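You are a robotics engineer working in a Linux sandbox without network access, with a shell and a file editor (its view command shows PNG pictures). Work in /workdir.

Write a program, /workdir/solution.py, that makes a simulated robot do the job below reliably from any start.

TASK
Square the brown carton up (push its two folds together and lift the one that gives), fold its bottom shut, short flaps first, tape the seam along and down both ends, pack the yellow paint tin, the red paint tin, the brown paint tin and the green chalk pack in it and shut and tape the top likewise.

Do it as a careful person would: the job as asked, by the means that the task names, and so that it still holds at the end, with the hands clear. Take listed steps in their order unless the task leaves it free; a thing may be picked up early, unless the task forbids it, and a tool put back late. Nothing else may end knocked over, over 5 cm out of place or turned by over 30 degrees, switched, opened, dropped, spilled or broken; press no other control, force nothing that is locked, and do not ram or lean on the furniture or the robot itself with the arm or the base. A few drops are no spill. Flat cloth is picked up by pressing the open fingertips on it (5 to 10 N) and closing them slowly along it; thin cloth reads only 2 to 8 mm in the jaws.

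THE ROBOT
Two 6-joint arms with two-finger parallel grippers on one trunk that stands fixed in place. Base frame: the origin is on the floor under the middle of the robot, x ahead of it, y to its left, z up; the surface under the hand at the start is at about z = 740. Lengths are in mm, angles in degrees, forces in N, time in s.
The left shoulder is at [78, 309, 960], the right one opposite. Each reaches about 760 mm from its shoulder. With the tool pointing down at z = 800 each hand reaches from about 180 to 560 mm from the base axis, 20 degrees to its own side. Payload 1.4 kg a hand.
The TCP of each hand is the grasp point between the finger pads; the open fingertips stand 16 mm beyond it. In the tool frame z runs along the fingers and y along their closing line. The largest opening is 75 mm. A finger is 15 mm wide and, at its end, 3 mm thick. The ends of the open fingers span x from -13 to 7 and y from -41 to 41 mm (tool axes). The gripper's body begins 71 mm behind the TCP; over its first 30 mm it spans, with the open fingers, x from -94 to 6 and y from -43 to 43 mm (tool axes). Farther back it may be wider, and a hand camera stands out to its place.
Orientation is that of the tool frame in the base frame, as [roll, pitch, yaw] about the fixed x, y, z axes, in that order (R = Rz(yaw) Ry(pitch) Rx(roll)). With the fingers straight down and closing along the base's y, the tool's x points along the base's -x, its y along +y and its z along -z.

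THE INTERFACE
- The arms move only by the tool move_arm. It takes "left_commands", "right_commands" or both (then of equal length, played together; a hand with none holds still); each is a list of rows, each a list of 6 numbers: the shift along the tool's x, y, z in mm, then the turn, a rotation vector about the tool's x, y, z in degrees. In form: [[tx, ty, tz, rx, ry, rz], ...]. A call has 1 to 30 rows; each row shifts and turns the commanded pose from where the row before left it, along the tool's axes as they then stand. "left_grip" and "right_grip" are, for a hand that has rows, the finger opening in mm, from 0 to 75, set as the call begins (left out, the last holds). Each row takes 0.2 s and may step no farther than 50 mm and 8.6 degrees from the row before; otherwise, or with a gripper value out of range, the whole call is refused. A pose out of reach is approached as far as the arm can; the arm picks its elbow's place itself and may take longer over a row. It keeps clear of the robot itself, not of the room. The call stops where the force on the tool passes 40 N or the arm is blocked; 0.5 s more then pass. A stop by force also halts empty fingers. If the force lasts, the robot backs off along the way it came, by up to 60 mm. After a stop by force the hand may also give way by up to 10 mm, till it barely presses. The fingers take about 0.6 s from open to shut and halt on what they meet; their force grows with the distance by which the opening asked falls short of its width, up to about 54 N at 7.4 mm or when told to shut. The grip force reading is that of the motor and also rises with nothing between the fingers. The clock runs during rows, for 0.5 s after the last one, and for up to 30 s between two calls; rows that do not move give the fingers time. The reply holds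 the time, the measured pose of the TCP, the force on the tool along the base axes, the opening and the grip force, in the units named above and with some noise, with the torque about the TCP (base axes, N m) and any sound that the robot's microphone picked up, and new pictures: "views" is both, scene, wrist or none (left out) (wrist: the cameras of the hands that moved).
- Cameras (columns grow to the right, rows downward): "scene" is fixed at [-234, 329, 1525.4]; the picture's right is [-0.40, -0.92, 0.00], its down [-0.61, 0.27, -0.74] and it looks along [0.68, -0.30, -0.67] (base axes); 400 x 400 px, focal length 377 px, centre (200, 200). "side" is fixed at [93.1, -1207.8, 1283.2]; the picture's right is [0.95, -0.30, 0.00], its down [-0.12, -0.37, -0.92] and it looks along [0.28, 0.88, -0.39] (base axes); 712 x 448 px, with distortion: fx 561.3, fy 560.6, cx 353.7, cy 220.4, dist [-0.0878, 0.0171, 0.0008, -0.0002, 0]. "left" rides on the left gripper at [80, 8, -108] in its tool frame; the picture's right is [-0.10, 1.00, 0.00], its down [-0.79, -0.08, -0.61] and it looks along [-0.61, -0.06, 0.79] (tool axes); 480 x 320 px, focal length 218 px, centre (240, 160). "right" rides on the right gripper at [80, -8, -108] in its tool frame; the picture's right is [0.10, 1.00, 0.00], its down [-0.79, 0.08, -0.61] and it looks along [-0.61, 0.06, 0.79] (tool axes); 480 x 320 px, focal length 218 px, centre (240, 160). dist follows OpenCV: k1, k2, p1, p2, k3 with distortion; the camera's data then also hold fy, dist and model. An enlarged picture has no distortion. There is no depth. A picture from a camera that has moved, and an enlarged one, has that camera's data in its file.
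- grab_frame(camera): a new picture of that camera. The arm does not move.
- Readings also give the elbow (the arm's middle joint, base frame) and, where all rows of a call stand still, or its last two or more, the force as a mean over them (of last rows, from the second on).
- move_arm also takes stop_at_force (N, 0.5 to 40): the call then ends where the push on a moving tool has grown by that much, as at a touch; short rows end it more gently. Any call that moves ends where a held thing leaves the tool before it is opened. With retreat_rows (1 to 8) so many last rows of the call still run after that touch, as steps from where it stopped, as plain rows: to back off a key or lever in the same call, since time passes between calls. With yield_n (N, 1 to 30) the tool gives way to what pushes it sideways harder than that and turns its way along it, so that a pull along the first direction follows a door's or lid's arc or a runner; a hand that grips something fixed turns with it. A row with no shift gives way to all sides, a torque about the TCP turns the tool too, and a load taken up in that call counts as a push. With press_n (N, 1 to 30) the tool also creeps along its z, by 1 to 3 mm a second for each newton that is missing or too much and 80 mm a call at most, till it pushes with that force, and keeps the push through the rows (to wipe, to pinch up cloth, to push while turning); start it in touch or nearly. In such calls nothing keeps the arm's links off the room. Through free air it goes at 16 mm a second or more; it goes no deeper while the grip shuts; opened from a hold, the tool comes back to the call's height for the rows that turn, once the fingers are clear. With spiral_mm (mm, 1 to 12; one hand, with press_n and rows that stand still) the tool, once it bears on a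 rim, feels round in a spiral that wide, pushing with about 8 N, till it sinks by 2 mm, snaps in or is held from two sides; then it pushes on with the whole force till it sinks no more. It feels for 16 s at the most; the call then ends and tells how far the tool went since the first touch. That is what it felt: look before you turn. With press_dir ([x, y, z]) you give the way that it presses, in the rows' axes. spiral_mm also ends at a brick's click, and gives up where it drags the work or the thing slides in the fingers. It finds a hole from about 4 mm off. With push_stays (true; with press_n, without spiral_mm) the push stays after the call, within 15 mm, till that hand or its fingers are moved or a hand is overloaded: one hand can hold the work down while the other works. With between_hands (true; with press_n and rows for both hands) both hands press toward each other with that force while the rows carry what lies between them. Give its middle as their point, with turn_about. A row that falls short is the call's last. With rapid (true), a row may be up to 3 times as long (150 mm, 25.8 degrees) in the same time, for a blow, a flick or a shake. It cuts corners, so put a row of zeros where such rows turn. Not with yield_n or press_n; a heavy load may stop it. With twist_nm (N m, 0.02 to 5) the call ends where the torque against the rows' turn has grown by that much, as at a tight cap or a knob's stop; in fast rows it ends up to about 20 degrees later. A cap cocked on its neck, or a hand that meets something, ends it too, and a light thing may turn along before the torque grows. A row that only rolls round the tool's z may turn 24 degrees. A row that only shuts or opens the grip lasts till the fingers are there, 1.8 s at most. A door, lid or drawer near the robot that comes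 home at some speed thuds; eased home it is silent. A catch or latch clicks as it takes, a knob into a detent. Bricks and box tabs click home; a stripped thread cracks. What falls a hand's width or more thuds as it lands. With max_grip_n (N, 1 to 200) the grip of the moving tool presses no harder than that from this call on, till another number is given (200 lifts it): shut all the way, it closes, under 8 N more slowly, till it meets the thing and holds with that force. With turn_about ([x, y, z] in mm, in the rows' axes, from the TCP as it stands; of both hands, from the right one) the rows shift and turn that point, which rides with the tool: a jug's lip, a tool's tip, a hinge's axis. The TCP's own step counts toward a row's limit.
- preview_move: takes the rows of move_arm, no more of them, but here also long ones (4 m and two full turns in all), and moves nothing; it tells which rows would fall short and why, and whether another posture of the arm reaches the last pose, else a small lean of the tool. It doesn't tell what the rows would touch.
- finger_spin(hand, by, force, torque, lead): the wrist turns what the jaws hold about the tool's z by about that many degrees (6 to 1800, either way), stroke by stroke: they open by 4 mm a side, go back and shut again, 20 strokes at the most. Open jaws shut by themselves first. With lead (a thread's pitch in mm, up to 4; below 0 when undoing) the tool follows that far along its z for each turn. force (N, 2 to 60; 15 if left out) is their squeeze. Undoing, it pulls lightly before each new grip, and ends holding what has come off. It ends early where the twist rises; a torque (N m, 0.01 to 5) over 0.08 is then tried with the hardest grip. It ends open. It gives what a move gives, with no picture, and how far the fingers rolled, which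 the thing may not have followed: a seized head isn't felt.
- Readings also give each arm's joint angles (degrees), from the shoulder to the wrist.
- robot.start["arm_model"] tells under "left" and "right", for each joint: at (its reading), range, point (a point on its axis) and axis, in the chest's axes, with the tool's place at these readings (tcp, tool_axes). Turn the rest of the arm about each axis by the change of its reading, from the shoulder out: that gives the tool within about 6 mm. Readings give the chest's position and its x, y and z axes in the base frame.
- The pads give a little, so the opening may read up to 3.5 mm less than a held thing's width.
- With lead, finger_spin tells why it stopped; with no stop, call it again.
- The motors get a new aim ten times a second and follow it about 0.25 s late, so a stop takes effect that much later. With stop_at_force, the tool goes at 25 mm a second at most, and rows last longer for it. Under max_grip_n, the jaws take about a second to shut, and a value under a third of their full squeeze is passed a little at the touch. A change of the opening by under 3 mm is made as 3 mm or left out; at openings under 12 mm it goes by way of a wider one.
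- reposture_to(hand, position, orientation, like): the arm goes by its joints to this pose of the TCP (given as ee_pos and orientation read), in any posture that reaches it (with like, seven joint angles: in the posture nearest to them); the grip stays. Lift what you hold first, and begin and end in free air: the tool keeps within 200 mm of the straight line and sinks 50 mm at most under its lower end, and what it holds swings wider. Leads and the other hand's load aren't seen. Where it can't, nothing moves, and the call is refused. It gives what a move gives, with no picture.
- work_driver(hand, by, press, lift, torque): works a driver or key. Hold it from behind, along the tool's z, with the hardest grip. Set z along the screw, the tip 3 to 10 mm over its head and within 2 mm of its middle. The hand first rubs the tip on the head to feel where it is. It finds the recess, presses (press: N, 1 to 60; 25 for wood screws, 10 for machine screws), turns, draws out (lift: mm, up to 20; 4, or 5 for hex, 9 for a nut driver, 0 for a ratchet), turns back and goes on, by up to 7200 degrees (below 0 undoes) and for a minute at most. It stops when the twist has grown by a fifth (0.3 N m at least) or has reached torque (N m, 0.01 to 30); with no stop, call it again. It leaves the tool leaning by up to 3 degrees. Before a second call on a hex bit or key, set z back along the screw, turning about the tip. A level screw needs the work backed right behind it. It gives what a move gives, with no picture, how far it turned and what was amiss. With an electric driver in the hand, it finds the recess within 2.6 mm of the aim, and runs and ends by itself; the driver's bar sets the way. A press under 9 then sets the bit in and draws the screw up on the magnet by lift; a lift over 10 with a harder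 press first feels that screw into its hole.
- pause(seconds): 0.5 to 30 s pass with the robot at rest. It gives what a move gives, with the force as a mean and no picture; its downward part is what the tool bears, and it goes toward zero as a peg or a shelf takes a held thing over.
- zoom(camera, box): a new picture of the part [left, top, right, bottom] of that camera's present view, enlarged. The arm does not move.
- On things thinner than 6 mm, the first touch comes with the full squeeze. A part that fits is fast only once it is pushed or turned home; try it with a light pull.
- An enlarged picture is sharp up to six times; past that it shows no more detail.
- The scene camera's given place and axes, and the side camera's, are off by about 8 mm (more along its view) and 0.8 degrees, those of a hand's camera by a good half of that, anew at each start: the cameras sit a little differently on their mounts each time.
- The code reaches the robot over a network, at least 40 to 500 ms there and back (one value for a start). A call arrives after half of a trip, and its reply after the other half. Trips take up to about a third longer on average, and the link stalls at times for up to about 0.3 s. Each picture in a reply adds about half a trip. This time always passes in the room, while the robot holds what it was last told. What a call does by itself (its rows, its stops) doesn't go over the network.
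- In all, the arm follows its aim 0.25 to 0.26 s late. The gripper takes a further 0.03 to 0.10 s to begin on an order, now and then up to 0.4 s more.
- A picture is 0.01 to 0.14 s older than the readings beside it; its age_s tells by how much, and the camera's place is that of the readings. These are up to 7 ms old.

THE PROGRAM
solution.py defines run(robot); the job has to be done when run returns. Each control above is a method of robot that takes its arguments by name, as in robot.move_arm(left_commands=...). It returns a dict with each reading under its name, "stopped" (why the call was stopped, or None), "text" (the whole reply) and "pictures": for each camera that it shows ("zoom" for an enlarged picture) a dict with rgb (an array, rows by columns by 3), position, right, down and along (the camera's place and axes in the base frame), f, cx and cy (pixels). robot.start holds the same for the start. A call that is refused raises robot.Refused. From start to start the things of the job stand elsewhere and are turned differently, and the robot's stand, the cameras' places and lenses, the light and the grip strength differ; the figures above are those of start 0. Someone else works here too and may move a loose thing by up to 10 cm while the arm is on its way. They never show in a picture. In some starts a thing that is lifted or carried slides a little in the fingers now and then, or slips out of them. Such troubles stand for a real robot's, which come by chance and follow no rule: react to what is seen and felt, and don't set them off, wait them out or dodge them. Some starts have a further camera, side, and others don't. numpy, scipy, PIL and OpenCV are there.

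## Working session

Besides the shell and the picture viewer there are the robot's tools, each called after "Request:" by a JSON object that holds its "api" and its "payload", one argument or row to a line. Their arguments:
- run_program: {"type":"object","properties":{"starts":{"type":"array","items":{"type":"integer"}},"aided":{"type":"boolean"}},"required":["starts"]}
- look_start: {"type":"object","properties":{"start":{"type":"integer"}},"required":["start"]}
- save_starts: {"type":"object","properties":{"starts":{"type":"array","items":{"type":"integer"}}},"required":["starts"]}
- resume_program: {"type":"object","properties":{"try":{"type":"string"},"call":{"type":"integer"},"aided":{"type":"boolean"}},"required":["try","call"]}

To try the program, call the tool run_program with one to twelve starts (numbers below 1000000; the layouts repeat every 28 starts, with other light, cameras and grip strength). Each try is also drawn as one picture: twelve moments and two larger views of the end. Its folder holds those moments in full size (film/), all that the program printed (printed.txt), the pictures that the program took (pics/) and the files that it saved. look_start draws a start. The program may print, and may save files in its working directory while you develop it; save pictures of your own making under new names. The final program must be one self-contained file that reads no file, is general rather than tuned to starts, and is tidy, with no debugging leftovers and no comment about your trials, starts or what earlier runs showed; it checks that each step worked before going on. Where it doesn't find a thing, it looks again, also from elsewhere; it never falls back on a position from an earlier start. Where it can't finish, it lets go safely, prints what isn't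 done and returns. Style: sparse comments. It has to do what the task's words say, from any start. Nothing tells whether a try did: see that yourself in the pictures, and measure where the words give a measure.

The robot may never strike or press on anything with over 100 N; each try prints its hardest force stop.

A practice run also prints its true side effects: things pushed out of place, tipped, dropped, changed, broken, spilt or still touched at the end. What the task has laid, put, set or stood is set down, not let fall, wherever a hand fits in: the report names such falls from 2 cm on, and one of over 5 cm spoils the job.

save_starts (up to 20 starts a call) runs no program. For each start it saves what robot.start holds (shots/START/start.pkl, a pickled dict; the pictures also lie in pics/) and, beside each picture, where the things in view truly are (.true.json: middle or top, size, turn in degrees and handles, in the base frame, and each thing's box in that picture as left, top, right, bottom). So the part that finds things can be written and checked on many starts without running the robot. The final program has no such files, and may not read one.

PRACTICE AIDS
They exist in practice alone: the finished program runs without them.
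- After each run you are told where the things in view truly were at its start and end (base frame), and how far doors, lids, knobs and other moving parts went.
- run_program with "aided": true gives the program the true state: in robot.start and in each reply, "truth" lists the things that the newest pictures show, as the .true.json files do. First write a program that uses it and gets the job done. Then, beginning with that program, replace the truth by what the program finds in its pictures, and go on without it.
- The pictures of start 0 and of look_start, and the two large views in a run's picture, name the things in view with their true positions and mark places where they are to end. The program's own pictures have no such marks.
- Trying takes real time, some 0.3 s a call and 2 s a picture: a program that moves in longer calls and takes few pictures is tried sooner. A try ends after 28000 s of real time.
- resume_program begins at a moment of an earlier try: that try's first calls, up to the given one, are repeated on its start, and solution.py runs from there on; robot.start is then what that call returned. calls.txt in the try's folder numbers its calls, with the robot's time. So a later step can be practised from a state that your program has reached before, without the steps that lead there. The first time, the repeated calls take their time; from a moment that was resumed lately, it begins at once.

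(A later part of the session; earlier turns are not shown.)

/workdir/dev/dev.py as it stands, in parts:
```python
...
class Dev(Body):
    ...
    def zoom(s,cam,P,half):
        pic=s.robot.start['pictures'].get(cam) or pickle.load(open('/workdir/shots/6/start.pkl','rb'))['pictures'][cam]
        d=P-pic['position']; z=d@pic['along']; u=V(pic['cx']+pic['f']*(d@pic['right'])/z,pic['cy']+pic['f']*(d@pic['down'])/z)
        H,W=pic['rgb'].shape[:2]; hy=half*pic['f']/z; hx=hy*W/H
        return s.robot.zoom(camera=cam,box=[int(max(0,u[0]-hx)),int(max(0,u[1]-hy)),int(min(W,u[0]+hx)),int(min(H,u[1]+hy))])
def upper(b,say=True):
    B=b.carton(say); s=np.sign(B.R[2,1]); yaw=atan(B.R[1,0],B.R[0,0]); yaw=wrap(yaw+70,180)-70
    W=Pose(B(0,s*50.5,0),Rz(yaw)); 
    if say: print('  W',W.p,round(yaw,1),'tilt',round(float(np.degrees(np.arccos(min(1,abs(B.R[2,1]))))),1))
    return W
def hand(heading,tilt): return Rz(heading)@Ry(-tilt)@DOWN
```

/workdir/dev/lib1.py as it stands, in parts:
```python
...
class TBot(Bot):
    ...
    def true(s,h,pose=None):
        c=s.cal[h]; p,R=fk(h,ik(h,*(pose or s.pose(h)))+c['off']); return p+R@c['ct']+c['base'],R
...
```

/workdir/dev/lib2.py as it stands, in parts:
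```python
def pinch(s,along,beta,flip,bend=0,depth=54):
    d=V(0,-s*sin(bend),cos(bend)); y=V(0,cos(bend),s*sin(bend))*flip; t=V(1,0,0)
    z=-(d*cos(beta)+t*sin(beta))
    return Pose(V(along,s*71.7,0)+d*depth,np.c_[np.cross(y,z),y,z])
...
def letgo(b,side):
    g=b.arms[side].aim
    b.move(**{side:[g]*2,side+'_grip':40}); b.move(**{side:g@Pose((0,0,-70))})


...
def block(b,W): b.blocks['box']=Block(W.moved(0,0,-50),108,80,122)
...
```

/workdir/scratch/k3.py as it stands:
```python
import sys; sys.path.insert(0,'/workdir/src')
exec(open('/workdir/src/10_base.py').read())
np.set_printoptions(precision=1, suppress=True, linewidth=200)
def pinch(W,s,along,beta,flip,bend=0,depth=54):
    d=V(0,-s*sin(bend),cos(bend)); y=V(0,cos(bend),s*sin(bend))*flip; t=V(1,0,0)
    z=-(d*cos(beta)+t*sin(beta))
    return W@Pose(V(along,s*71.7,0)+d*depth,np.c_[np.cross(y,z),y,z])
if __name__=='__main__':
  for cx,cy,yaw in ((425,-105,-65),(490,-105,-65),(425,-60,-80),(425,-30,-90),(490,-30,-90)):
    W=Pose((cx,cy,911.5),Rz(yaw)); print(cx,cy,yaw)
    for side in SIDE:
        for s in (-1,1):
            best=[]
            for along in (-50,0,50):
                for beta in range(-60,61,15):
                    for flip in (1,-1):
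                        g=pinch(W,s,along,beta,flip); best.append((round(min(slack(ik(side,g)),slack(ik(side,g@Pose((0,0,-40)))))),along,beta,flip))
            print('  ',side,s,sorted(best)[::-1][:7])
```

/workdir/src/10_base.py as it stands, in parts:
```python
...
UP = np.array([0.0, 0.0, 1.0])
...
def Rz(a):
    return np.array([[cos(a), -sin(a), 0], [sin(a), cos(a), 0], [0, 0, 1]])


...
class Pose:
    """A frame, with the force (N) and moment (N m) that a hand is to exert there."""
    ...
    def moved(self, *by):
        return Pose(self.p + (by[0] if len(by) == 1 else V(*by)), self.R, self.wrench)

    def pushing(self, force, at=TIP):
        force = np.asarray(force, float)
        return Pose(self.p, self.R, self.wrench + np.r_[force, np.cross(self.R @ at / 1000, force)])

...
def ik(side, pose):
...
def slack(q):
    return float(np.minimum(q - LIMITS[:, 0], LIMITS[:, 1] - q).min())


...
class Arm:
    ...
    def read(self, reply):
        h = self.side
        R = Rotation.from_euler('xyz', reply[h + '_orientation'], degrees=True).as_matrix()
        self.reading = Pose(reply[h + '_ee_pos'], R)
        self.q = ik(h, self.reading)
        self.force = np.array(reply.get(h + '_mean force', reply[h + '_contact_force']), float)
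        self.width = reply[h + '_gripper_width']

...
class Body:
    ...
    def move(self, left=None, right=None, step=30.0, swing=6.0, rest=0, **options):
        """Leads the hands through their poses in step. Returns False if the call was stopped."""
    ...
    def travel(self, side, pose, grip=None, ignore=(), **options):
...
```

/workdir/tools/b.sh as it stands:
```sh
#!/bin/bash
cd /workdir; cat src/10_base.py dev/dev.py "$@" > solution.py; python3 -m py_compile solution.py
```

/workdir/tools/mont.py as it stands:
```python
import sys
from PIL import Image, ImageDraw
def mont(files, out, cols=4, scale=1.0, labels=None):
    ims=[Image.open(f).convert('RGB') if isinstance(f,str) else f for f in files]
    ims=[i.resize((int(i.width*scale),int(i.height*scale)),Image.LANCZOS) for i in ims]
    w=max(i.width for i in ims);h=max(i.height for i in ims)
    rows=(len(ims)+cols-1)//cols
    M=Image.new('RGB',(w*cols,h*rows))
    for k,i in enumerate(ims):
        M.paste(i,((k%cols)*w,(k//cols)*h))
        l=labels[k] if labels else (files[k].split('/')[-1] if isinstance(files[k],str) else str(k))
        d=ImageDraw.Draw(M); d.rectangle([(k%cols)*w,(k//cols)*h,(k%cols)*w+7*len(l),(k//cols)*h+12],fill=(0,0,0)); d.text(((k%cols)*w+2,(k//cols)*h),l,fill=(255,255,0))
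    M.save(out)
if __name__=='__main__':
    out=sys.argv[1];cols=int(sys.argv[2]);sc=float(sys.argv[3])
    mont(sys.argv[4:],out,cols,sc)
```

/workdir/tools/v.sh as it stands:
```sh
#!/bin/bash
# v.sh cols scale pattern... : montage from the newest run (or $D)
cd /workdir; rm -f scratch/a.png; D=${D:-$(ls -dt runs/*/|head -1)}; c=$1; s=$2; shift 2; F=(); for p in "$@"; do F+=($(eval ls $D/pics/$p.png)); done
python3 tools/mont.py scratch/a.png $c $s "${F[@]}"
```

```bash
cd /workdir; cat dev/f6.py dev/f11.py dev/lib1.py; cat tools/ut.py; python3 -c "
import json;print(json.dumps(json.load(open('shots/6/pics/000_scene.true.json')))[:6000])"; ls shots/6 shots/6/pics
```

```text
def run(robot):
    b=Dev(robot)
    C=Pose((420,-60,TABLE),Rz(-90)); U=C.R
    ci=lambda p: C.inverse()(p)
    EDGE=V(0,3,16)
    def L(u,z,F=0,N=0,lean=30): return place(C(u,0,z),Rx(-lean)@DOWN).pushing(U@V(F,0,-N))
    def R(u,z,F=0,N=0,lean=30): return place(C(u,0,z),Rx(lean)@DOWN,EDGE).pushing(U@V(-F,0,-N))
    b.move(L(-112,100),R(255,100),left_grip=0,right_grip=0)
    b.move([L(-112,12),L(-106,2,0,8)],[R(252,12),R(252,0,0,4)],step=15)
    zt=ci(b.right.pose(EDGE))[2]-3
    b.move(right=[R(252,zt+11.5),R(244,zt+11.5)],step=6); b.settle('right')
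    b.move(right=R(234,zt+11.5,4),step=3,say=1)
    b.move(L(-106,2,21,8),R(234,zt+11.5,21),say=1)
    u0=ci(b.right.pose(EDGE))[0]+7; z0=zt+11.5-5
    print('u0',u0)
    def arc(th,scale=1,out=0):
        H=np.interp(th,[0,12,25,40,60,95,105,120,145],[21,21,14,9,6,4.5,3.2,2,1])*scale
        N=np.interp(th,[0,12,25,40,60,95,105,120,145],[0,1.8,2.6,2.7,2.8,3.5,6,6,4.5])*scale
        return R(u0-140+140*cos(th)-H/3+out,z0+140*sin(th),H,N)
    cur=2
    for th in (12,40,70,95,105,120,135,145):
        ths=np.linspace(cur,th,int((th-cur)/4)+2)[1:]; cur=th
        if th==120: b.move([L(-130,10,lean=50),L(-200,60,lean=45),L(-250,160,lean=30)],tr=1)
        b.move([L(-106,2,np.interp(t,[12,40,95,105],[21,9,4,0]),np.interp(t,[12,60],[8,3]),np.interp(t,[40,100],[30,48])) for t in ths] if th<=105 else None,[arc(t) for t in ths],step=12,say=1)
        b.truth(); print('   fold',ci(b.right.pose(EDGE)))
        if th in (70,120,145): b.zoom('side',b.right.pose.p,150)
    b.move(right=[arc(t,max(0,(t-100)/45),max(0,100-t)) for t in range(140,74,-5)],tr=1)
    b.move(right=b.right.aim.moved(0,-40,60),tr=1)
def grasp(along,beta,bend,depth=54):
    n,t=V(0,0,1),V(1,0,0); d=V(0,-1,0)*cos(bend)+n*sin(bend); y=n*cos(bend)+V(0,1,0)*sin(bend)
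    z=-(d*cos(beta)+t*sin(beta))
    return Pose(n*71.7+V(0,-50.5,0)+d*depth+t*along,np.c_[np.cross(y,z),y,z])
def run(robot):
    b=Dev(robot,('025_start6',35))
    B=b.carton(); B=Pose(B.p+B.R@V(0,0,0),Rz(atan(B.R[1,0],B.R[0,0]))); b.blocks['box']=Block(B,104,122,74)
    G=lambda bend: grasp(-50,-45,bend)
    g=B@G(28); g=g.moved(0,0,-22)
    b.travel('left',g@Pose((0,0,-55)),70,say=1)
    b.move(left=g,step=12,say=1,tr=1); b.zoom('scene',g.p,200)
    b.move(left=[g.moved(0,0,10)]*3,left_grip=0,say=1,tr=1); b.zoom('scene',g.p,200)
    def at(ph):
        z=740+73.5*cos(ph)+121.5*sin(ph)+np.interp(ph,[0,20,90],[0,20,30])
        return Pose((np.interp(ph,[0,90],[B.p[0],430]),np.interp(ph,[0,90],[B.p[1],-110]),z),Rz(np.interp(ph,[0,90],[-91,-65]))@Rx(-ph)),np.interp(ph,[0,30,90],[25,8,7])
    for p0,p1 in ((0,30),(30,60),(60,90)):
        W=[at(p) for p in np.linspace(p0,p1,7)[1:]]
        b.move([w@G(m) for w,m in W],say=1); c=b.carton(True); w=W[-1][0]; print(c.p-w.p,rotvec(w.R.T@c.R))
    w=w.moved(0,0,-30)
    b.move([w@G(7),w@G(0)],step=8,swing=3,say=1); c=b.carton(True); print(c.p-w.p,rotvec(w.R.T@c.R))
    b.move(left=[w@G(0)]*2,left_grip=40); b.move(left=w@G(0)@Pose((0,0,-60)),say=1);  c=b.carton(True); print(c.p-w.p,rotvec(w.R.T@c.R))
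CAL6={'right':dict(off=V(-0.34,0.21,0.34,1.38,-0.88,1.85),ct=V(2.5,-1,0),base=V(12.29,-2.78,-2.29)),
      'left':dict(off=V(-0.4,-0.81,1.12,-1.98,0.08,-2.24),ct=V(6,1,-1),base=V(-5.69,1.11,0.51))}
class TBot(Bot):
    def __init__(s,robot,cal=CAL6,state=None):
        super().__init__(robot); s.cal=cal; s.log=[]; s.tgt={h:s.true(h) for h in SGN}
        if state:
            st=pickle.load(open(state[0],'rb'))[state[1]]; s.cmd=st['cmd']; s.tgt=st['tgt']; s.n=state[1]
        s.states={}
    def true(s,h,pose=None):
        c=s.cal[h]; p,R=fk(h,ik(h,*(pose or s.pose(h)))+c['off']); return p+R@c['ct']+c['base'],R
    def read(s,h,p,R):
        c=s.cal[h]; q=ik(h,np.asarray(p,float)-c['base']-R@c['ct'],R)-c['off']
        if np.minimum(q-LIM[:,0],LIM[:,1]-q).min()<0: print('LIMIT',h,p,q)
        return fk(h,q)
    def mv(s,left=None,right=None,say=True,tr=False,**kw):
        W={}
        for h,w in (('left',left),('right',right)):
            if w: W[h]=[s.read(h,*x) for x in w]; s.tgt[h]=w[-1]
        r=s.go(**W,say=False,**kw)
        if r['stopped']:
            for h in W: s.cmd[h]=s.pose(h)
        s.log.append(({k:v for k,v in r.items() if k not in('pictures','text')},dict(s.cmd)))
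        s.states[s.n]=dict(cmd=dict(s.cmd),tgt=dict(s.tgt)); pickle.dump(s.states,open('states.pkl','wb')); pickle.dump(s.log,open('log.pkl','wb'))
        if say:
            for h in W:
                p,R=s.true(h); print(s.n,h[0],'p',p,'err',p-s.tgt[h][0],'rot',lg(R@s.tgt[h][1].T),'F',r[h+'_contact_force'],'w',r[h+'_gripper_width'],*[l for l in r['text'].split('\n') if 'sound' in l or 'heard' in l])
        if tr: s.truth(r)
        return r
    def truth(s,r=None):
        if r is None or not r.get('pictures'): r=s.grab('scene')
        o=[]
        for t in r.get('truth',[]):
            n=t['name'].replace('brown carton ','')
            if 'now' in t: o.append(''.join(w[0] for w in n.split())+('k' if 'back' in n else '')+f"={t['now']:.0f}")
            elif n in('brown carton','red tape gun'): o.append(f"{n}{t['centre']} yaw{t['yaw']} tilt{t.get('tilt')}")
        print('   T',' '.join(sorted(o))); return r
def at(P,R,local): return (np.asarray(P,float)-R@V(*local),R)
TIP=(0,0,16)
KP=V(80,80,80,10.5,10.5,10)
def jac(h,q):
    p,R=fk(h,q); J=[]
    for e in np.eye(6):
        p2,R2=fk(h,q+0.01*e); J.append(np.r_[(p2-p)/np.radians(.01)/1000,lg(R2@R.T)/.01])
    return np.array(J)
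def push(h,pose,F,local=(0,0,0)):
    p,R=pose; q=ik(h,p,R); F=np.asarray(F,float)
    return fk(h,q+np.degrees(jac(h,q)@np.r_[F,np.cross(R@V(*local)/1000,F)]/KP))
def comp(A,B): return (A[0]+A[1]@B[0],A[1]@B[1])
def inv(A): return (-A[1].T@A[0],A[1].T)
ROLLER=V(105,-62,0)
def gunpose(P,yaw,lean):
    G=Rz(yaw)@Ry(-lean)@np.array([[0,1,0],[0,0,-1],[-1,0,0.]])
    return (np.asarray(P,float)-G@ROLLER,G)
def wrench(h,pose,loads):
    p,R=pose; q=ik(h,p,R); W=sum(np.r_[F,np.cross(R@np.asarray(l,float)/1000,F)] for F,l in loads)
    return fk(h,q+np.degrees(jac(h,q)@W/KP))
import sys,json,glob,cv2
sys.path.insert(0,'/workdir/tools')
exec(open('/workdir/dev/lib0.py').read()); exec(open('/workdir/dev/kin.py').read())
from PIL import Image, ImageDraw
from mont import mont
def loadpic(f):
    f=f[:-4] if f.endswith('.png') else f
    d=json.load(open(f+'.json')); d={k:(np.array(v) if isinstance(v,list) else v) for k,v in d.items()}
    d['rgb']=np.array(Image.open(f+'.png').convert('RGB')); return d
def ray(pic,u):
    u=np.asarray(u,float); x=(u[...,0]-pic['cx'])/pic['f']; y=(u[...,1]-pic['cy'])/pic.get('fy',pic['f'])
    if 'dist' in pic:
        o=cv2.undistortPoints(np.stack([x,y],-1).reshape(-1,1,2),np.eye(3),np.array(pic['dist'],float)).reshape(x.shape+(2,)); x,y=o[...,0],o[...,1]
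    return pic['along']+x[...,None]*pic['right']+y[...,None]*pic['down']
def onplane(pic,u,z):
    d=ray(pic,u); return pic['position']+d*((z-pic['position'][2])/d[...,2])[...,None]
def rectify(pic,o,ex,ey,rx,ry,res=0.5,grid=20):
    xs=np.arange(rx[0],rx[1],res); ys=np.arange(ry[1],ry[0],-res); X,Y=np.meshgrid(xs,ys)
    P=np.asarray(o,float)+X[...,None]*np.asarray(ex,float)+Y[...,None]*np.asarray(ey,float); u=project(pic,P).astype(np.float32)
    im=Image.fromarray(cv2.remap(pic['rgb'],u[...,0],u[...,1],cv2.INTER_CUBIC))
    if grid:
        d=ImageDraw.Draw(im,'RGBA')
        for x in np.arange(np.ceil(rx[0]/grid)*grid,rx[1],grid): d.line([((x-rx[0])/res,0),((x-rx[0])/res,im.height)],fill=(0,0,255,70)); d.text(((x-rx[0])/res+1,14),str(int(x)),fill=(0,0,255))
        for y in np.arange(np.ceil(ry[0]/grid)*grid,ry[1],grid): d.line([(0,(ry[1]-y)/res),(im.width,(ry[1]-y)/res)],fill=(0,0,255,70)); d.text((1,(ry[1]-y)/res),str(int(y)),fill=(0,0,255))
    return im
from scipy.optimize import least_squares
from scipy.ndimage import map_coordinates
def brown(rgb):
    f=cv2.GaussianBlur(rgb.astype(np.float32),(0,0),0.7)
    return (f[...,0]-f[...,2])/(f.sum(-1)+30), f.mean(-1)
def moved(pic,x,about):
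    Q=rv(x[3:]); d=dict(pic); d['position']=about+Q@(pic['position']-about)+x[:3]
    for k in ('right','down','along'): d[k]=Q@pic[k]
    return d
def flat_edges():
    segs=[]
    for s in (1,-1):
        segs+=[((-97,s*121.5,742),(38,s*121.5,742),(0,s,0)),((43,s*121.5,751),(237,s*121.5,751),(0,s,0)),((-97,s*52,744),(-97,s*118,744),(-1,0,0)),((237,s*52,751),(237,s*118,751),(1,0,0))]
    segs+=[((-100,-48,744),(-100,48,744),(-1,0,0)),((240,-48,751),(240,48,751),(1,0,0))]
    P=[];N=[]
    for a,b,n in segs:
        a,b=V(*a),V(*b); k=int(np.linalg.norm(b-a)/5)
        for t in np.linspace(0.05,0.95,k): P.append(a+t*(b-a)); N.append(n)
    return np.array(P),np.array(N,float)
def fit_cam(pic,c,yaw,about):
    P,N=flat_edges(); P=P@Rz(yaw).T+V(c[0],c[1],0); N=N@Rz(yaw).T
    B,L=brown(pic['rgb']); x=np.zeros(6); H,W=B.shape
    for rng in (25,20,12,8,5,3,3):
        cam=moved(pic,x,about); u=project(cam,P); n=project(cam,P+N)-u
        T=np.cross(N,[0,0,1]); t=project(cam,P+T)-u; t/=np.linalg.norm(t,axis=1)[:,None]; n=n-t*(n*t).sum(1)[:,None]; n/=np.linalg.norm(n,axis=1)[:,None]
        s=np.arange(-rng,rng+.01,.25); U=u[:,None]+s[None,:,None]*n[:,None]
        g=lambda I,o: map_coordinates(I,[(U+o*n[:,None])[...,1]-.5,(U+o*n[:,None])[...,0]-.5],order=1,cval=np.nan)
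        sc=np.nan_to_num((g(B,-1)-g(B,1))*(g(L,3)>80)*(g(L,-3)>80)*(g(B,-3)>0.12),nan=-1)
        k=sc.argmax(1); ok=(sc.max(1)>0.05)&((P-cam['position'])@cam['along']>30)
        tg=U[np.arange(len(k)),k]
        f=lambda x:np.r_[((project(moved(pic,x,about),P[ok])-tg[ok])*n[ok]).sum(1),x[:3]/15,x[3:]/5]
        r=least_squares(f,x,loss='cauchy',f_scale=max(.5,rng/6)); x=r.x
    sd=np.sqrt(np.diag(np.linalg.inv(r.jac.T@r.jac)))
    return x,ok.sum(),np.median(np.abs(r.fun[:-6])),sd
{"time_s": 0.0, "things": [{"name": "brown carton", "centre": [420.0, -60.0, 742.0], "size": [200.0, 101.0, 4.0], "yaw": -90.0, "tilt": 0, "foot_top_z": [740.0, 743.0]}, {"name": "yellow paint tin", "centre": [457.0, 199.0, 759.0], "size": [50.0, 50.0, 38.0], "yaw": 2.0, "tilt": 0, "foot_top_z": [740.0, 778.0], "box": [159, 158, 177, 180]}, {"name": "brown carton inside", "top": [375.0, -60.0, 813.0], "size": [188.0, 128.0], "yaw": -90.0}, {"name": "red paint tin", "centre": [604.0, 130.0, 759.0], "size": [50.0, 50.0, 38.0], "yaw": -175.0, "tilt": 0, "foot_top_z": [740.0, 778.0], "box": [217, 163, 235, 185]}, {"name": "brown paint tin", "centre": [474.0, 302.0, 759.0], "size": [50.0, 50.0, 38.0], "yaw": -159.0, "tilt": 0, "foot_top_z": [740.0, 778.0], "box": [156, 134, 173, 155]}, {"name": "green chalk pack", "centre": [342.0, 296.0, 753.0], "size": [75.0, 45.0, 26.0], "yaw": -70.0, "tilt": 0, "foot_top_z": [740.0, 766.0]}, {"name": "brown carton left bottom flap", "centre": [338.0, -30.0, 748.0], "handles": [[310.0, -52.0, 749.0]], "moves": "turns", "axis": [0.0, -1.0, 0.03], "pivot": [373.0, -30.0, 748.0], "now": 0.0, "shut_open": [90.0, 0.0], "box": [125, 223, 166, 274]}, {"name": "brown carton front bottom flap", "centre": [334.0, -60.0, 742.0], "handles": [[306.0, -28.0, 742.0]], "moves":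 "turns", "axis": [0.0, 1.0, 0.0], "pivot": [369.0, -60.0, 742.0], "now": 0.0, "shut_open": [90.0, 0.0], "box": [124, 230, 165, 276]}, {"name": "brown carton left wall", "centre": [420.0, -30.0, 748.0], "moves": "turns", "axis": [-1.0, 0.0, 0.0], "pivot": [420.0, -100.0, 749.0], "now": 2.0, "shut_open": [90.0, 0.0], "box": [152, 213, 205, 266]}, {"name": "brown carton back bottom flap", "centre": [334.0, -200.0, 751.0], "handles": [[306.0, -232.0, 751.0]], "moves": "turns", "axis": [0.0, -1.0, 0.0], "pivot": [369.0, -200.0, 751.0], "now": 0.0, "shut_open": [90.0, 0.0], "box": [135, 268, 189, 358]}, {"name": "brown carton right bottom flap", "centre": [338.0, -230.0, 744.0], "handles": [[310.0, -208.0, 743.0]], "moves": "turns", "axis": [0.0, 1.0, -0.03], "pivot": [373.0, -230.0, 744.0], "now": -0.0, "shut_open": [90.0, 0.0]}, {"name": "brown carton back wall", "centre": [420.0, -200.0, 751.0], "moves": "turns", "axis": [-1.0, 0.0, 0.0], "pivot": [420.0, -300.0, 749.0], "now": 178.0, "shut_open": [90.0, 0.0], "box": [164, 255, 237, 349]}, {"name": "brown carton left top flap", "centre": [502.0, -30.0, 748.0], "handles": [[530.0, -30.0, 748.0]], "moves": "turns", "axis": [0.0, 1.0, -0.03], "pivot": [467.0, -30.0, 748.0], "now": 0.0, "shut_open": [90.0, 0.0], "box": [189, 207, 232, 255]}, {"name": "brown carton front top flap", "centre": [506.0, -60.0, 742.0], "handles": [[534.0, -60.0, 742.0]], "moves": "turns", "axis": [0.0, -1.0, 0.0], "pivot": [471.0, -60.0, 742.0], "now": 0.0, "shut_open": [90.0, 0.0], "box": [206, 208, 233, 256]}, {"name": "brown carton right wall", "centre": [420.0, -230.0, 744.0], "moves": "turns", "axis": [-1.0, 0.0, 0.0], "pivot": [420.0, -160.0, 743.0], "now": 2.0, "shut_open": [90.0, 0.0], "box": [192, 335, 235, 349]}, {"name": "brown carton back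 top flap", "centre": [506.0, -200.0, 751.0], "handles": [[534.0, -200.0, 751.0]], "moves": "turns", "axis": [0.0, 1.0, 0.0], "pivot": [471.0, -200.0, 751.0], "now": 0.0, "shut_open": [90.0, 0.0], "box": [207, 248, 268, 332]}]}
shots/6:
pics
start.pkl

shots/6/pics:
000_left.json
000_left.png
000_left.true.json
000_right.json
000_right.png
000_right.true.json
000_scene.json
000_scene.png
000_scene.true.json
000_side.json
000_side.png
000_side.true.json
```

View /workdir/start0/pics/000_side.png

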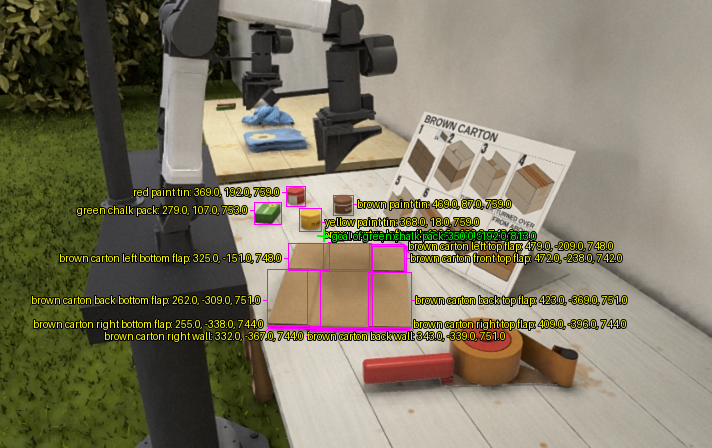

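```bash
cd /workdir; cat scratch/k4.py | head -40; cat > scratch/k5.py <<'E'
exec(open('/workdir/src/10_base.py').read()); exec(open('/workdir/dev/dev.py').read()); exec(open('/workdir/dev/lib2.py').read())
def sl(h,P): return min(slack(ik(h,p)) for p in P)
for z in (911.5,844.5):
  for (x,y) in ((425,0),(450,-50),(480,-100),(420,-100)):
    for yaw in (-90,-75,-60,-45):
        W=Pose((x,y,z),Rz(yaw)); o=[]
        for h,k in (('left',1),('right',-1)):
          for s in (1,-1):
            best=max((sl(h,[W@pinch(s,-88*k,-be*k,fl,a) for a in (0,20,40,60,78)]),be,fl) for be in (50,60,70,80,90,100) for fl in (k,))
            o.append('%s%+d %3.0f b%d'%(h[0],s,*best[:2]))
        print(z,x,y,yaw,' | '.join(o))
E
python3 scratch/k5.py
```

```text
exec(open('/workdir/scratch/k3.py').read().split("if __name__")[0])
for cx,cy,yaw in ((425,0,-90),(490,0,-90),(425,-60,-75),(400,0,-90)):
  for z in (911.5,844.5):
    W=Pose((cx,cy,z),Rz(yaw)); print(cx,cy,yaw,z)
    for s in (-1,1):
        best=[]
        for along in (-70,-50,0):
            for beta in (-70,-60,-45,-30):
                for flip in (1,):
                    best.append(([round(slack(ik('left',pinch(W,s,along,beta,flip,a)))) for a in (-15,0,30,45,60,70)],along,beta))
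        print('  ',s,sorted(best,key=lambda x:-min(x[0][1:5]))[:3])
911.5 425 0 -90 l+1  10 b50 | l-1   5 b90 | r+1  10 b50 | r-1   5 b90
911.5 425 0 -75 l+1   6 b50 | l-1  12 b80 | r+1 -38 b60 | r-1 -68 b90
911.5 425 0 -60 l+1   9 b50 | l-1  18 b70 | r+1 -142 b50 | r-1 -139 b100
911.5 425 0 -45 l+1  19 b50 | l-1  20 b50 | r+1 -244 b50 | r-1 -241 b100
911.5 450 -50 -90 l+1  14 b60 | l-1  11 b90 | r+1  16 b70 | r-1 -47 b80
911.5 450 -50 -75 l+1  13 b50 | l-1  18 b80 | r+1 -76 b50 | r-1 -103 b90
911.5 450 -50 -60 l+1  17 b50 | l-1  20 b70 | r+1 -176 b50 | r-1 -170 b100
911.5 450 -50 -45 l+1  27 b50 | l-1  26 b50 | r+1 -269 b50 | r-1 -272 b100
911.5 480 -100 -90 l+1  20 b70 | l-1  16 b90 | r+1 -16 b60 | r-1 -62 b90
911.5 480 -100 -75 l+1  21 b50 | l-1  24 b80 | r+1 -125 b50 | r-1 -122 b100
911.5 480 -100 -60 l+1  25 b50 | l-1  26 b70 | r+1 -226 b50 | r-1 -222 b100
911.5 480 -100 -45 l+1  34 b50 | l-1  31 b50 | r+1 -311 b50 | r-1 -323 b100
911.5 420 -100 -90 l+1  16 b50 | l-1  16 b90 | r+1  11 b60 | r-1 -44 b80
911.5 420 -100 -75 l+1  16 b50 | l-1  17 b70 | r+1 -35 b50 | r-1 -63 b90
911.5 420 -100 -60 l+1  22 b50 | l-1  25 b60 | r+1 -126 b50 | r-1 -119 b100
911.5 420 -100 -45 l+1  27 b50 | l-1  28 b50 | r+1 -204 b50 | r-1 -210 b100
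844.5 425 0 -90 l+1  -5 b80 | l-1  -1 b90 | r+1  -5 b80 | r-1  -1 b90
844.5 425 0 -75 l+1 -15 b50 | l-1   6 b80 | r+1   2 b60 | r-1 -75 b90
844.5 425 0 -60 l+1 -11 b50 | l-1  11 b60 | r+1 -105 b50 | r-1 -148 b100
844.5 425 0 -45 l+1   2 b50 | l-1  20 b50 | r+1 -202 b50 | r-1 -250 b100
844.5 450 -50 -90 l+1   1 b80 | l-1   5 b90 | r+1   6 b80 | r-1 -42 b80
844.5 450 -50 -75 l+1  -3 b50 | l-1  10 b80 | r+1 -38 b50 | r-1 -109 b90
844.5 450 -50 -60 l+1   1 b50 | l-1  17 b60 | r+1 -134 b50 | r-1 -179 b100
844.5 450 -50 -45 l+1  13 b50 | l-1  21 b50 | r+1 -228 b50 | r-1 -281 b100
844.5 480 -100 -90 l+1   9 b80 | l-1  12 b90 | r+1   6 b60 | r-1 -62 b90
844.5 480 -100 -75 l+1   8 b50 | l-1  17 b80 | r+1 -88 b50 | r-1 -131 b100
844.5 480 -100 -60 l+1  12 b50 | l-1  22 b60 | r+1 -184 b50 | r-1 -231 b100
844.5 480 -100 -45 l+1  23 b50 | l-1  26 b50 | r+1 -270 b50 | r-1 -332 b100
844.5 420 -100 -90 l+1   1 b50 | l-1   9 b80 | r+1   3 b70 | r-1 -37 b80
844.5 420 -100 -75 l+1   1 b50 | l-1  17 b70 | r+1  -3 b50 | r-1 -62 b90
844.5 420 -100 -60 l+1   7 b50 | l-1  18 b60 | r+1 -83 b50 | r-1 -127 b100
844.5 420 -100 -45 l+1  22 b50 | l-1  15 b50 | r+1 -163 b50 | r-1 -219 b100
```

```bash
cd /workdir; cat >> dev/lib2.py <<'E'
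def roll_flap(b,W,s,beta=-65,deep=78,along=-80,a0=0,N=3,grip=True):
    G=lambda a: W@pinch(s,along,beta,1,a)
    def P(a):
        g=G(a); k=min(1,max(0,a)/25); h=W(along,s*71.7,0)
        g=g.pushing(-N*UP*min(1,a/10+.3),g.R.T@(h-g.p)); g.wrench=g.wrench+np.r_[0,0,0,W.R[:,0]*s*0.28*k]; return g
    if grip:
        b.travel('left',G(a0)@Pose((0,0,-50)),45); b.move(left=G(a0),step=15); b.move(left=[G(a0)]*3,left_grip=0,say=1,tr=1)
    for lo,hi in ((a0,30),(30,55),(55,deep)):
        b.move(left=[P(a) for a in np.linspace(lo,hi,7)[1:]],step=10,swing=4,say=1); upper(b)
    b.zoom('side',W.p,250)
    b.move(left=[P(a) for a in (70,60,50)]+[G(42)],step=10,swing=4)
    b.move(left=[b.left.aim]*2,left_grip=20); b.move(left=b.left.aim@Pose((0,0,-50)),tr=1); b.zoom('side',W.p,250)
def carry(b,W,W2,s=1):
    G=pinch(s,-30,-45,1); g=W@G
    b.travel('left',g@Pose((0,0,-65)),60); b.move(left=g,step=15); b.move(left=[g]*3,left_grip=0,say=1)
    b.move(left=[g.moved(0,0,20),(W2@G).moved(0,0,20),W2@G],step=15,swing=4); letgo(b,'left')
E
cat > dev/g4.py <<'E'
def run(robot):
    b=Dev(robot,('046_start6',339))
    W=upper(b); block(b,W)
    b.travel('right',Pose((330,-330,1000),hand(0,25)))
    carry(b,W,Pose((470,-90,b.top),Rz(-60))); W=upper(b); block(b,W)
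    roll_flap(b,W,1); W=upper(b); block(b,W)
    roll_flap(b,W,-1); W=upper(b)
E
tools/b.sh dev/lib2.py dev/g4.py
```

```text
(no output)
```

Request:
{"api": "resume_program", "payload": {
  "try": "046_start6",
  "call": 339,
  "aided": true
}}

```text
start 6: the program ran to its end; ended at 301 s after 53 calls; force stops 0; side effects: none; picture: runs/048_start6/film.png
truly, at the start (base frame, mm): brown carton middle [420.0, -60.0, 742.0], turned -90.0 degrees; yellow paint tin middle [457.0, 199.0, 759.0], turned 2.0 degrees; brown carton inside top [375.0, -60.0, 813.0], turned -90.0 degrees; red paint tin middle [604.0, 130.0, 759.0], turned -175.0 degrees; brown paint tin middle [474.0, 302.0, 759.0], turned -159.0 degrees; green chalk pack middle [342.0, 296.0, 753.0], turned -70.0 degrees; brown carton left bottom flap middle [338.0, -30.0, 748.0], turned to 0.0 degrees (shut 90.0, open 0.0); brown carton front bottom flap middle [334.0, -60.0, 742.0], turned to 0.0 degrees (shut 90.0, open 0.0); brown carton left wall middle [420.0, -30.0, 748.0], turned to 2.0 degrees (shut 90.0, open 0.0); brown carton back bottom flap middle [334.0, -200.0, 751.0], turned to 0.0 degrees (shut 90.0, open 0.0); brown carton right bottom flap middle [338.0, -230.0, 744.0], turned to -0.0 degrees (shut 90.0, open 0.0); brown carton back wall middle [420.0, -200.0, 751.0], turned to 178.0 degrees (shut 90.0, open 0.0); brown carton left top flap middle [502.0, -30.0, 748.0], turned to 0.0 degrees (shut 90.0, open 0.0); brown carton front top flap middle [506.0, -60.0, 742.0], turned to 0.0 degrees (shut 90.0, open 0.0); brown carton right wall middle [420.0, -230.0, 744.0], turned to 2.0 degrees (shut 90.0, open 0.0); brown carton back top flap middle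 [506.0, -200.0, 751.0], turned to 0.0 degrees (shut 90.0, open 0.0)
truly, at the end (base frame, mm): brown carton middle [401.0, -124.0, 861.0], turned -60.0 degrees; yellow paint tin middle [457.0, 199.0, 759.0], turned 2.0 degrees; brown carton inside top [463.0, -88.0, 906.0], turned -60.0 degrees; red paint tin middle [604.0, 130.0, 759.0], turned -175.0 degrees; brown paint tin middle [474.0, 302.0, 759.0], turned -159.0 degrees; green chalk pack middle [342.0, 296.0, 753.0], turned -70.0 degrees; brown carton left bottom flap middle [431.0, -34.0, 909.0], turned to 88.0 degrees (shut 90.0, open 0.0); brown carton front bottom flap middle [415.0, -116.0, 944.0], turned to 26.6 degrees (shut 90.0, open 0.0); brown carton back bottom flap middle [514.0, -67.0, 944.0], turned to 28.3 degrees (shut 90.0, open 0.0); brown carton back wall middle [529.0, -58.0, 861.0], turned to 92.8 degrees (shut 90.0, open 0.0); brown carton left top flap middle [415.0, -2.0, 779.0], turned to -0.0 degrees (shut 90.0, open 0.0); brown carton right bottom flap middle [499.0, -148.0, 903.0], turned to 97.8 degrees (shut 90.0, open 0.0); brown carton front top flap middle [402.0, -123.0, 775.0], turned to 1.2 degrees (shut 90.0, open 0.0); brown carton right wall middle [515.0, -180.0, 861.0], turned to 87.2 degrees (shut 90.0, open 0.0); brown carton back top flap middle [528.0, -59.0, 775.0], turned to 1.5 degrees (shut 90.0, open 0.0); brown carton right top flap middle [515.0, -180.0, 779.0], turned to -0.0 degrees (shut 90.0, open 0.0)
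truly, parts that move: brown carton left bottom flap turns from 90 (shut) to 0 (open) degrees: 0 at the start, 0 to 88.6 on the way, 88 at the end; brown carton front bottom flap turns from 90 (shut) to 0 (open) degrees: 0 at the start, -3.6 to 50.1 on the way, 26.6 at the end; brown carton left wall turns from 90 (shut) to 0 (open) degrees: 2 at the start, 2 to 91.6 on the way, 87.2 at the end; brown carton back bottom flap turns from 90 (shut) to 0 (open) degrees: 0 at the start, -1.2 to 54.5 on the way, 28.3 at the end; brown carton right bottom flap turns from 90 (shut) to 0 (open) degrees: -0 at the start, -0 to 98.3 on the way, 97.8 at the end; brown carton back wall turns from 90 (shut) to 0 (open) degrees: 178 at the start, 88.4 to 178 on the way, 92.8 at the end; brown carton left top flap turns from 90 (shut) to 0 (open) degrees: 0 at the start, 0 to 0 on the way, -0 at the end; brown carton front top flap turns from 90 (shut) to 0 (open) degrees: 0 at the start, 0 to 3 on the way, 1.2 at the end
  T 341 brown[349, -3, 861]y-89t90 lb=88 rb=98 th=89
  W [420.5  -2.5 911.5] -88.6 tilt 0.0
  345 l p [487.5  27.7 966.5] err [-3.9 -1.6  1. ] rot [-0.4 -0.2 -0.4] F [-2.3  1.5  0.4] w 2.5
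  T 350 brown[400, -122, 861]y-60t90 lb=88 rb=98 th=87
  W [464.5 -88.5 911.5] -60.3 tilt 0.0
  353 l p [485.9  17.6 965. ] err [-1.3  1.1 -0.5] rot [0.3 0.  0.1] F [-2.5  2.4 -0.2] w 2.5
  T 354 brown[399, -123, 862]y-60t90 lb=88 rb=98 th=87
  355 l p [464.7   5.5 957.6] err [ 1.1  2.3 -0.6] rot [0.1 0.1 0.6] F [ 3.3 -1.3  1.9] w 2.5
  T 357 brown[399, -123, 861]y-60t90 kb=30 lb=88 rb=98 th=87
  W [462.6 -90.  912. ] -59.9 tilt 0.5
  358 l p [447.6  -5.8 945.8] err [-1.1 -0.4  3.3] rot [-0.7  0.1  0.2] F [0.1 0.  8.1] w 2.5
  T 360 brown[395, -125, 861]y-61t89 kb=54 lb=88 rb=98 th=87
  W [459.1 -93.5 913.5] -61.2 tilt 1.2
  361 l p [434.6 -28.4 966.9] err [ -6.6 -18.8  44.2] rot [-8.7 -4.6 -3.5] F [-3.3  0.7 10.5] w 2.5
  T 363 brown[416, -146, 865]y-65t66 fb=-4 ft=3 kb=54 lb=88 rb=98 th=87
  W [ 453.9 -118.6  939.6] -65.0 tilt 25.4
  T 368 brown[403, -133, 861]y-54t90 kb=28 lb=88 rb=98 th=90
  T 371 brown[403, -133, 861]y-54t90 kb=28 lb=88 rb=98 th=90
  W [461.5 -91.5 911.5] -54.2 tilt 0.0
  374 l p [353.1 -67.1 963.6] err [-3.4  1.4 -1.9] rot [ 0.2  0.4 -0.1] F [-2.4  3.9 -0.3] w 2.5
  T 375 brown[399, -136, 862]y-54t90 kb=28 lb=88 rb=98 th=88
  376 l p [377.5 -49.5 956.1] err [-1.   3.3 -2.2] rot [ 0.5  0.3 -0.3] F [-6.2  3.4  2.4] w 2.5
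  T 378 brown[403, -135, 862]y-54t90 fb=29 kb=28 lb=88 rb=98 th=88
  W [463.3 -94.3 912.5] -54.0 tilt 0.4
  379 l p [399.1 -39.1 949. ] err [6.7 3.6 6.5] rot [ 0.1 -1.4  1.4] F [-2.5  0.4  7. ] w 2.5
  T 381 brown[417, -134, 869]y-51t93 fb=50 kb=28 lb=88 rb=98 th=89
  W [476.3 -88.3 915.9] -51.6 tilt 2.8
  382 l p [423.1 -30.7 963.5] err [23.7  6.9 40.7] rot [ -3.8 -13.    3.7] F [-1.3  4.2 11.8] w 2.5
  T 384 brown[437, -145, 916]y-50t109 fb=50 kb=28 lb=88 rb=98 th=89
  W [499.6 -88.1 940.4] -50.1 tilt 21.7
  T 389 brown[401, -124, 861]y-60t90 fb=27 kb=28 lb=88 rb=98 th=87
  T 392 brown[401, -124, 861]y-60t90 fb=27 kb=28 lb=88 rb=98 th=87
  W [465.  -91.  911.5] -60.7 tilt 0.0
```

```bash
cd /workdir; tools/v.sh 2 0.8 '*zoom'
```

```text
(no output)
```

View /workdir/scratch/a.png

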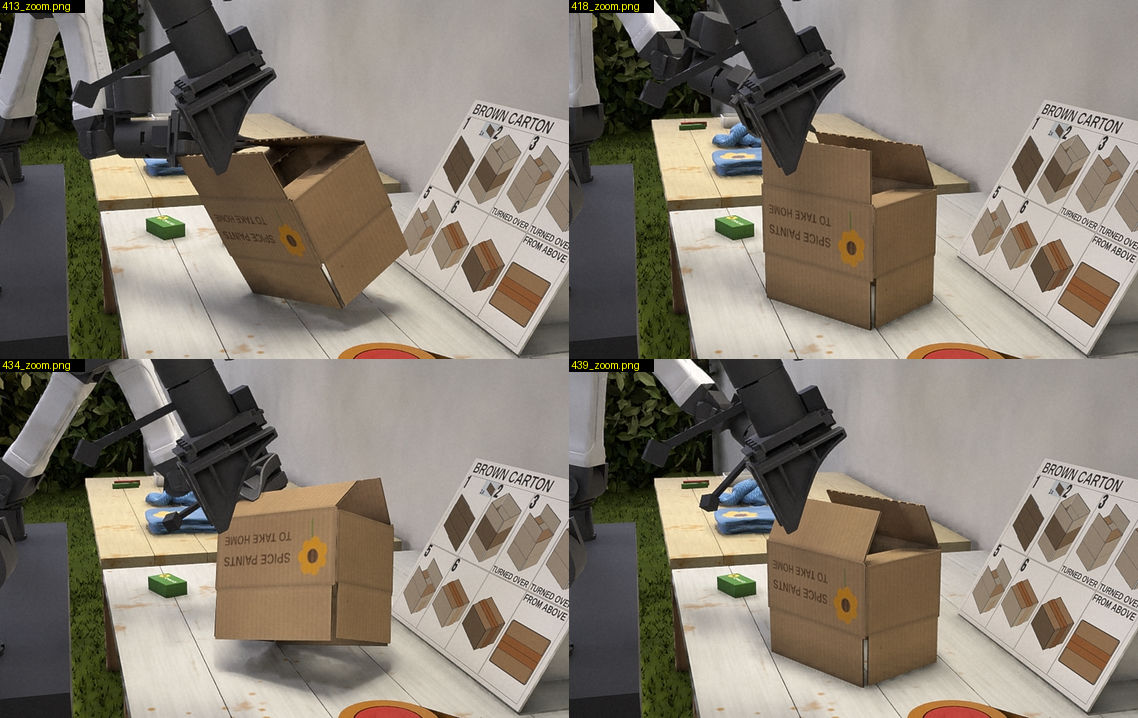

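```bash
cd /workdir; cat > scratch/k5.py <<'E'
exec(open('/workdir/src/10_base.py').read()); exec(open('/workdir/dev/dev.py').read()); exec(open('/workdir/dev/lib2.py').read())
def sl(h,P): return min(slack(ik(h,p)) for p in P)
for z in (911.5,844.5):
  for (x,y) in ((450,-50),(470,-90),(500,-100),(500,-150),(450,-150),(400,-150)):
    for yaw in (-90,-75,-60,-45):
        W=Pose((x,y,z),Rz(yaw)); o=[]
        for be in (78,84,90):
            o.append('b%d '%be+' '.join('%3.0f'%sl('left',[W@pinch(s,-86,-be,1,a)@Pose((0,0,-d)) for a,d in ((0,0),(0,35),(20,0),(42,35),(60,0),(78,0))]) for s in (1,-1)))
        print(z,x,y,yaw,' | '.join(o))
E
python3 scratch/k5.py
```

```text
911.5 450 -50 -90 b78  13   1 | b84   8   5 | b90   6   7
911.5 450 -50 -75 b78   4  17 | b84   2  15 | b90   1   8
911.5 450 -50 -60 b78  -1  11 | b84  -4   4 | b90  -6  -1
911.5 450 -50 -45 b78   0   2 | b84  -4  -3 | b90  -8  -7
911.5 470 -90 -90 b78  16   5 | b84  12   9 | b90  10  12
911.5 470 -90 -75 b78   9  21 | b84   8  19 | b90   7  13
911.5 470 -90 -60 b78   6  15 | b84   3  10 | b90   1   5
911.5 470 -90 -45 b78   7   8 | b84   3   4 | b90  -0  -0
911.5 500 -100 -90 b78  16   5 | b84  12  10 | b90  10  13
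911.5 500 -100 -75 b78  14  21 | b84  13  24 | b90  12  18
911.5 500 -100 -60 b78  10  20 | b84   8  15 | b90   6  10
911.5 500 -100 -45 b78  11  13 | b84   8   9 | b90   4   5
911.5 500 -150 -90 b78  18   9 | b84  17  15 | b90  16  19
911.5 500 -150 -75 b78  18  27 | b84  17  27 | b90  15  21
911.5 500 -150 -60 b78  15  23 | b84  13  18 | b90  11  14
911.5 500 -150 -45 b78  17  17 | b84  14  13 | b90  10  10
911.5 450 -150 -90 b78  18  12 | b84  18  17 | b90  16  21
911.5 450 -150 -75 b78  12  26 | b84  10  20 | b90   9  14
911.5 450 -150 -60 b78  10  16 | b84   7  12 | b90   5   7
911.5 450 -150 -45 b78  13  11 | b84   9   7 | b90   5   4
911.5 400 -150 -90 b78  12  14 | b84  11  20 | b90   9  16
911.5 400 -150 -75 b78   6  19 | b84   4  13 | b90   2   7
911.5 400 -150 -60 b78   6  10 | b84   2   5 | b90  -1   1
911.5 400 -150 -45 b78  10   6 | b84   6   2 | b90   1  -1
844.5 450 -50 -90 b78   1   1 | b84   1   5 | b90  -1   4
844.5 450 -50 -75 b78 -11  13 | b84 -12   4 | b90 -12  -6
844.5 450 -50 -60 b78 -18  -3 | b84 -20  -9 | b90 -21 -15
844.5 450 -50 -45 b78 -16 -13 | b84 -21 -18 | b90 -24 -23
844.5 470 -90 -90 b78   7   5 | b84   7   9 | b90   6   8
844.5 470 -90 -75 b78  -4  17 | b84  -4   9 | b90  -5  -1
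844.5 470 -90 -60 b78  -8   4 | b84 -11  -2 | b90 -13  -8
844.5 470 -90 -45 b78  -6  -5 | b84 -11 -10 | b90 -14 -14
844.5 500 -100 -90 b78  13   5 | b84  12  10 | b90  10  13
844.5 500 -100 -75 b78   3  21 | b84   2  15 | b90   1   4
844.5 500 -100 -60 b78  -2  10 | b84  -4   4 | b90  -6  -1
844.5 500 -100 -45 b78  -1   1 | b84  -5  -3 | b90  -8  -7
844.5 500 -150 -90 b78  16   9 | b84  16  15 | b90  16  16
844.5 500 -150 -75 b78   8  26 | b84   7  19 | b90   6   8
844.5 500 -150 -60 b78   4  14 | b84   2   8 | b90  -0   4
844.5 500 -150 -45 b78   7   6 | b84   3   2 | b90  -1  -1
844.5 450 -150 -90 b78   8  12 | b84   7  17 | b90   7   9
844.5 450 -150 -75 b78  -0  17 | b84  -1  10 | b90  -3   2
844.5 450 -150 -60 b78  -2   5 | b84  -5   0 | b90  -8  -4
844.5 450 -150 -45 b78   2  -1 | b84  -3  -5 | b90  -7  -8
844.5 400 -150 -90 b78  -1  14 | b84  -1  14 | b90  -2   2
844.5 400 -150 -75 b78  -8   8 | b84  -9   1 | b90 -11  -4
844.5 400 -150 -60 b78  -8  -3 | b84 -12  -8 | b90 -15 -12
844.5 400 -150 -45 b78  -2  -8 | b84  -7 -12 | b90 -12 -15
```

```bash
cd /workdir; cat > dev/g4.py <<'E'
def run(robot):
    b=Dev(robot,('048_start6',350))
    W=upper(b); block(b,W)
    roll_flap(b,W,1,-83,80,-86); W=upper(b); block(b,W)
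    roll_flap(b,W,-1,-83,80,-86); W=upper(b)
E
tools/b.sh dev/lib2.py dev/g4.py
```

```text
(no output)
```

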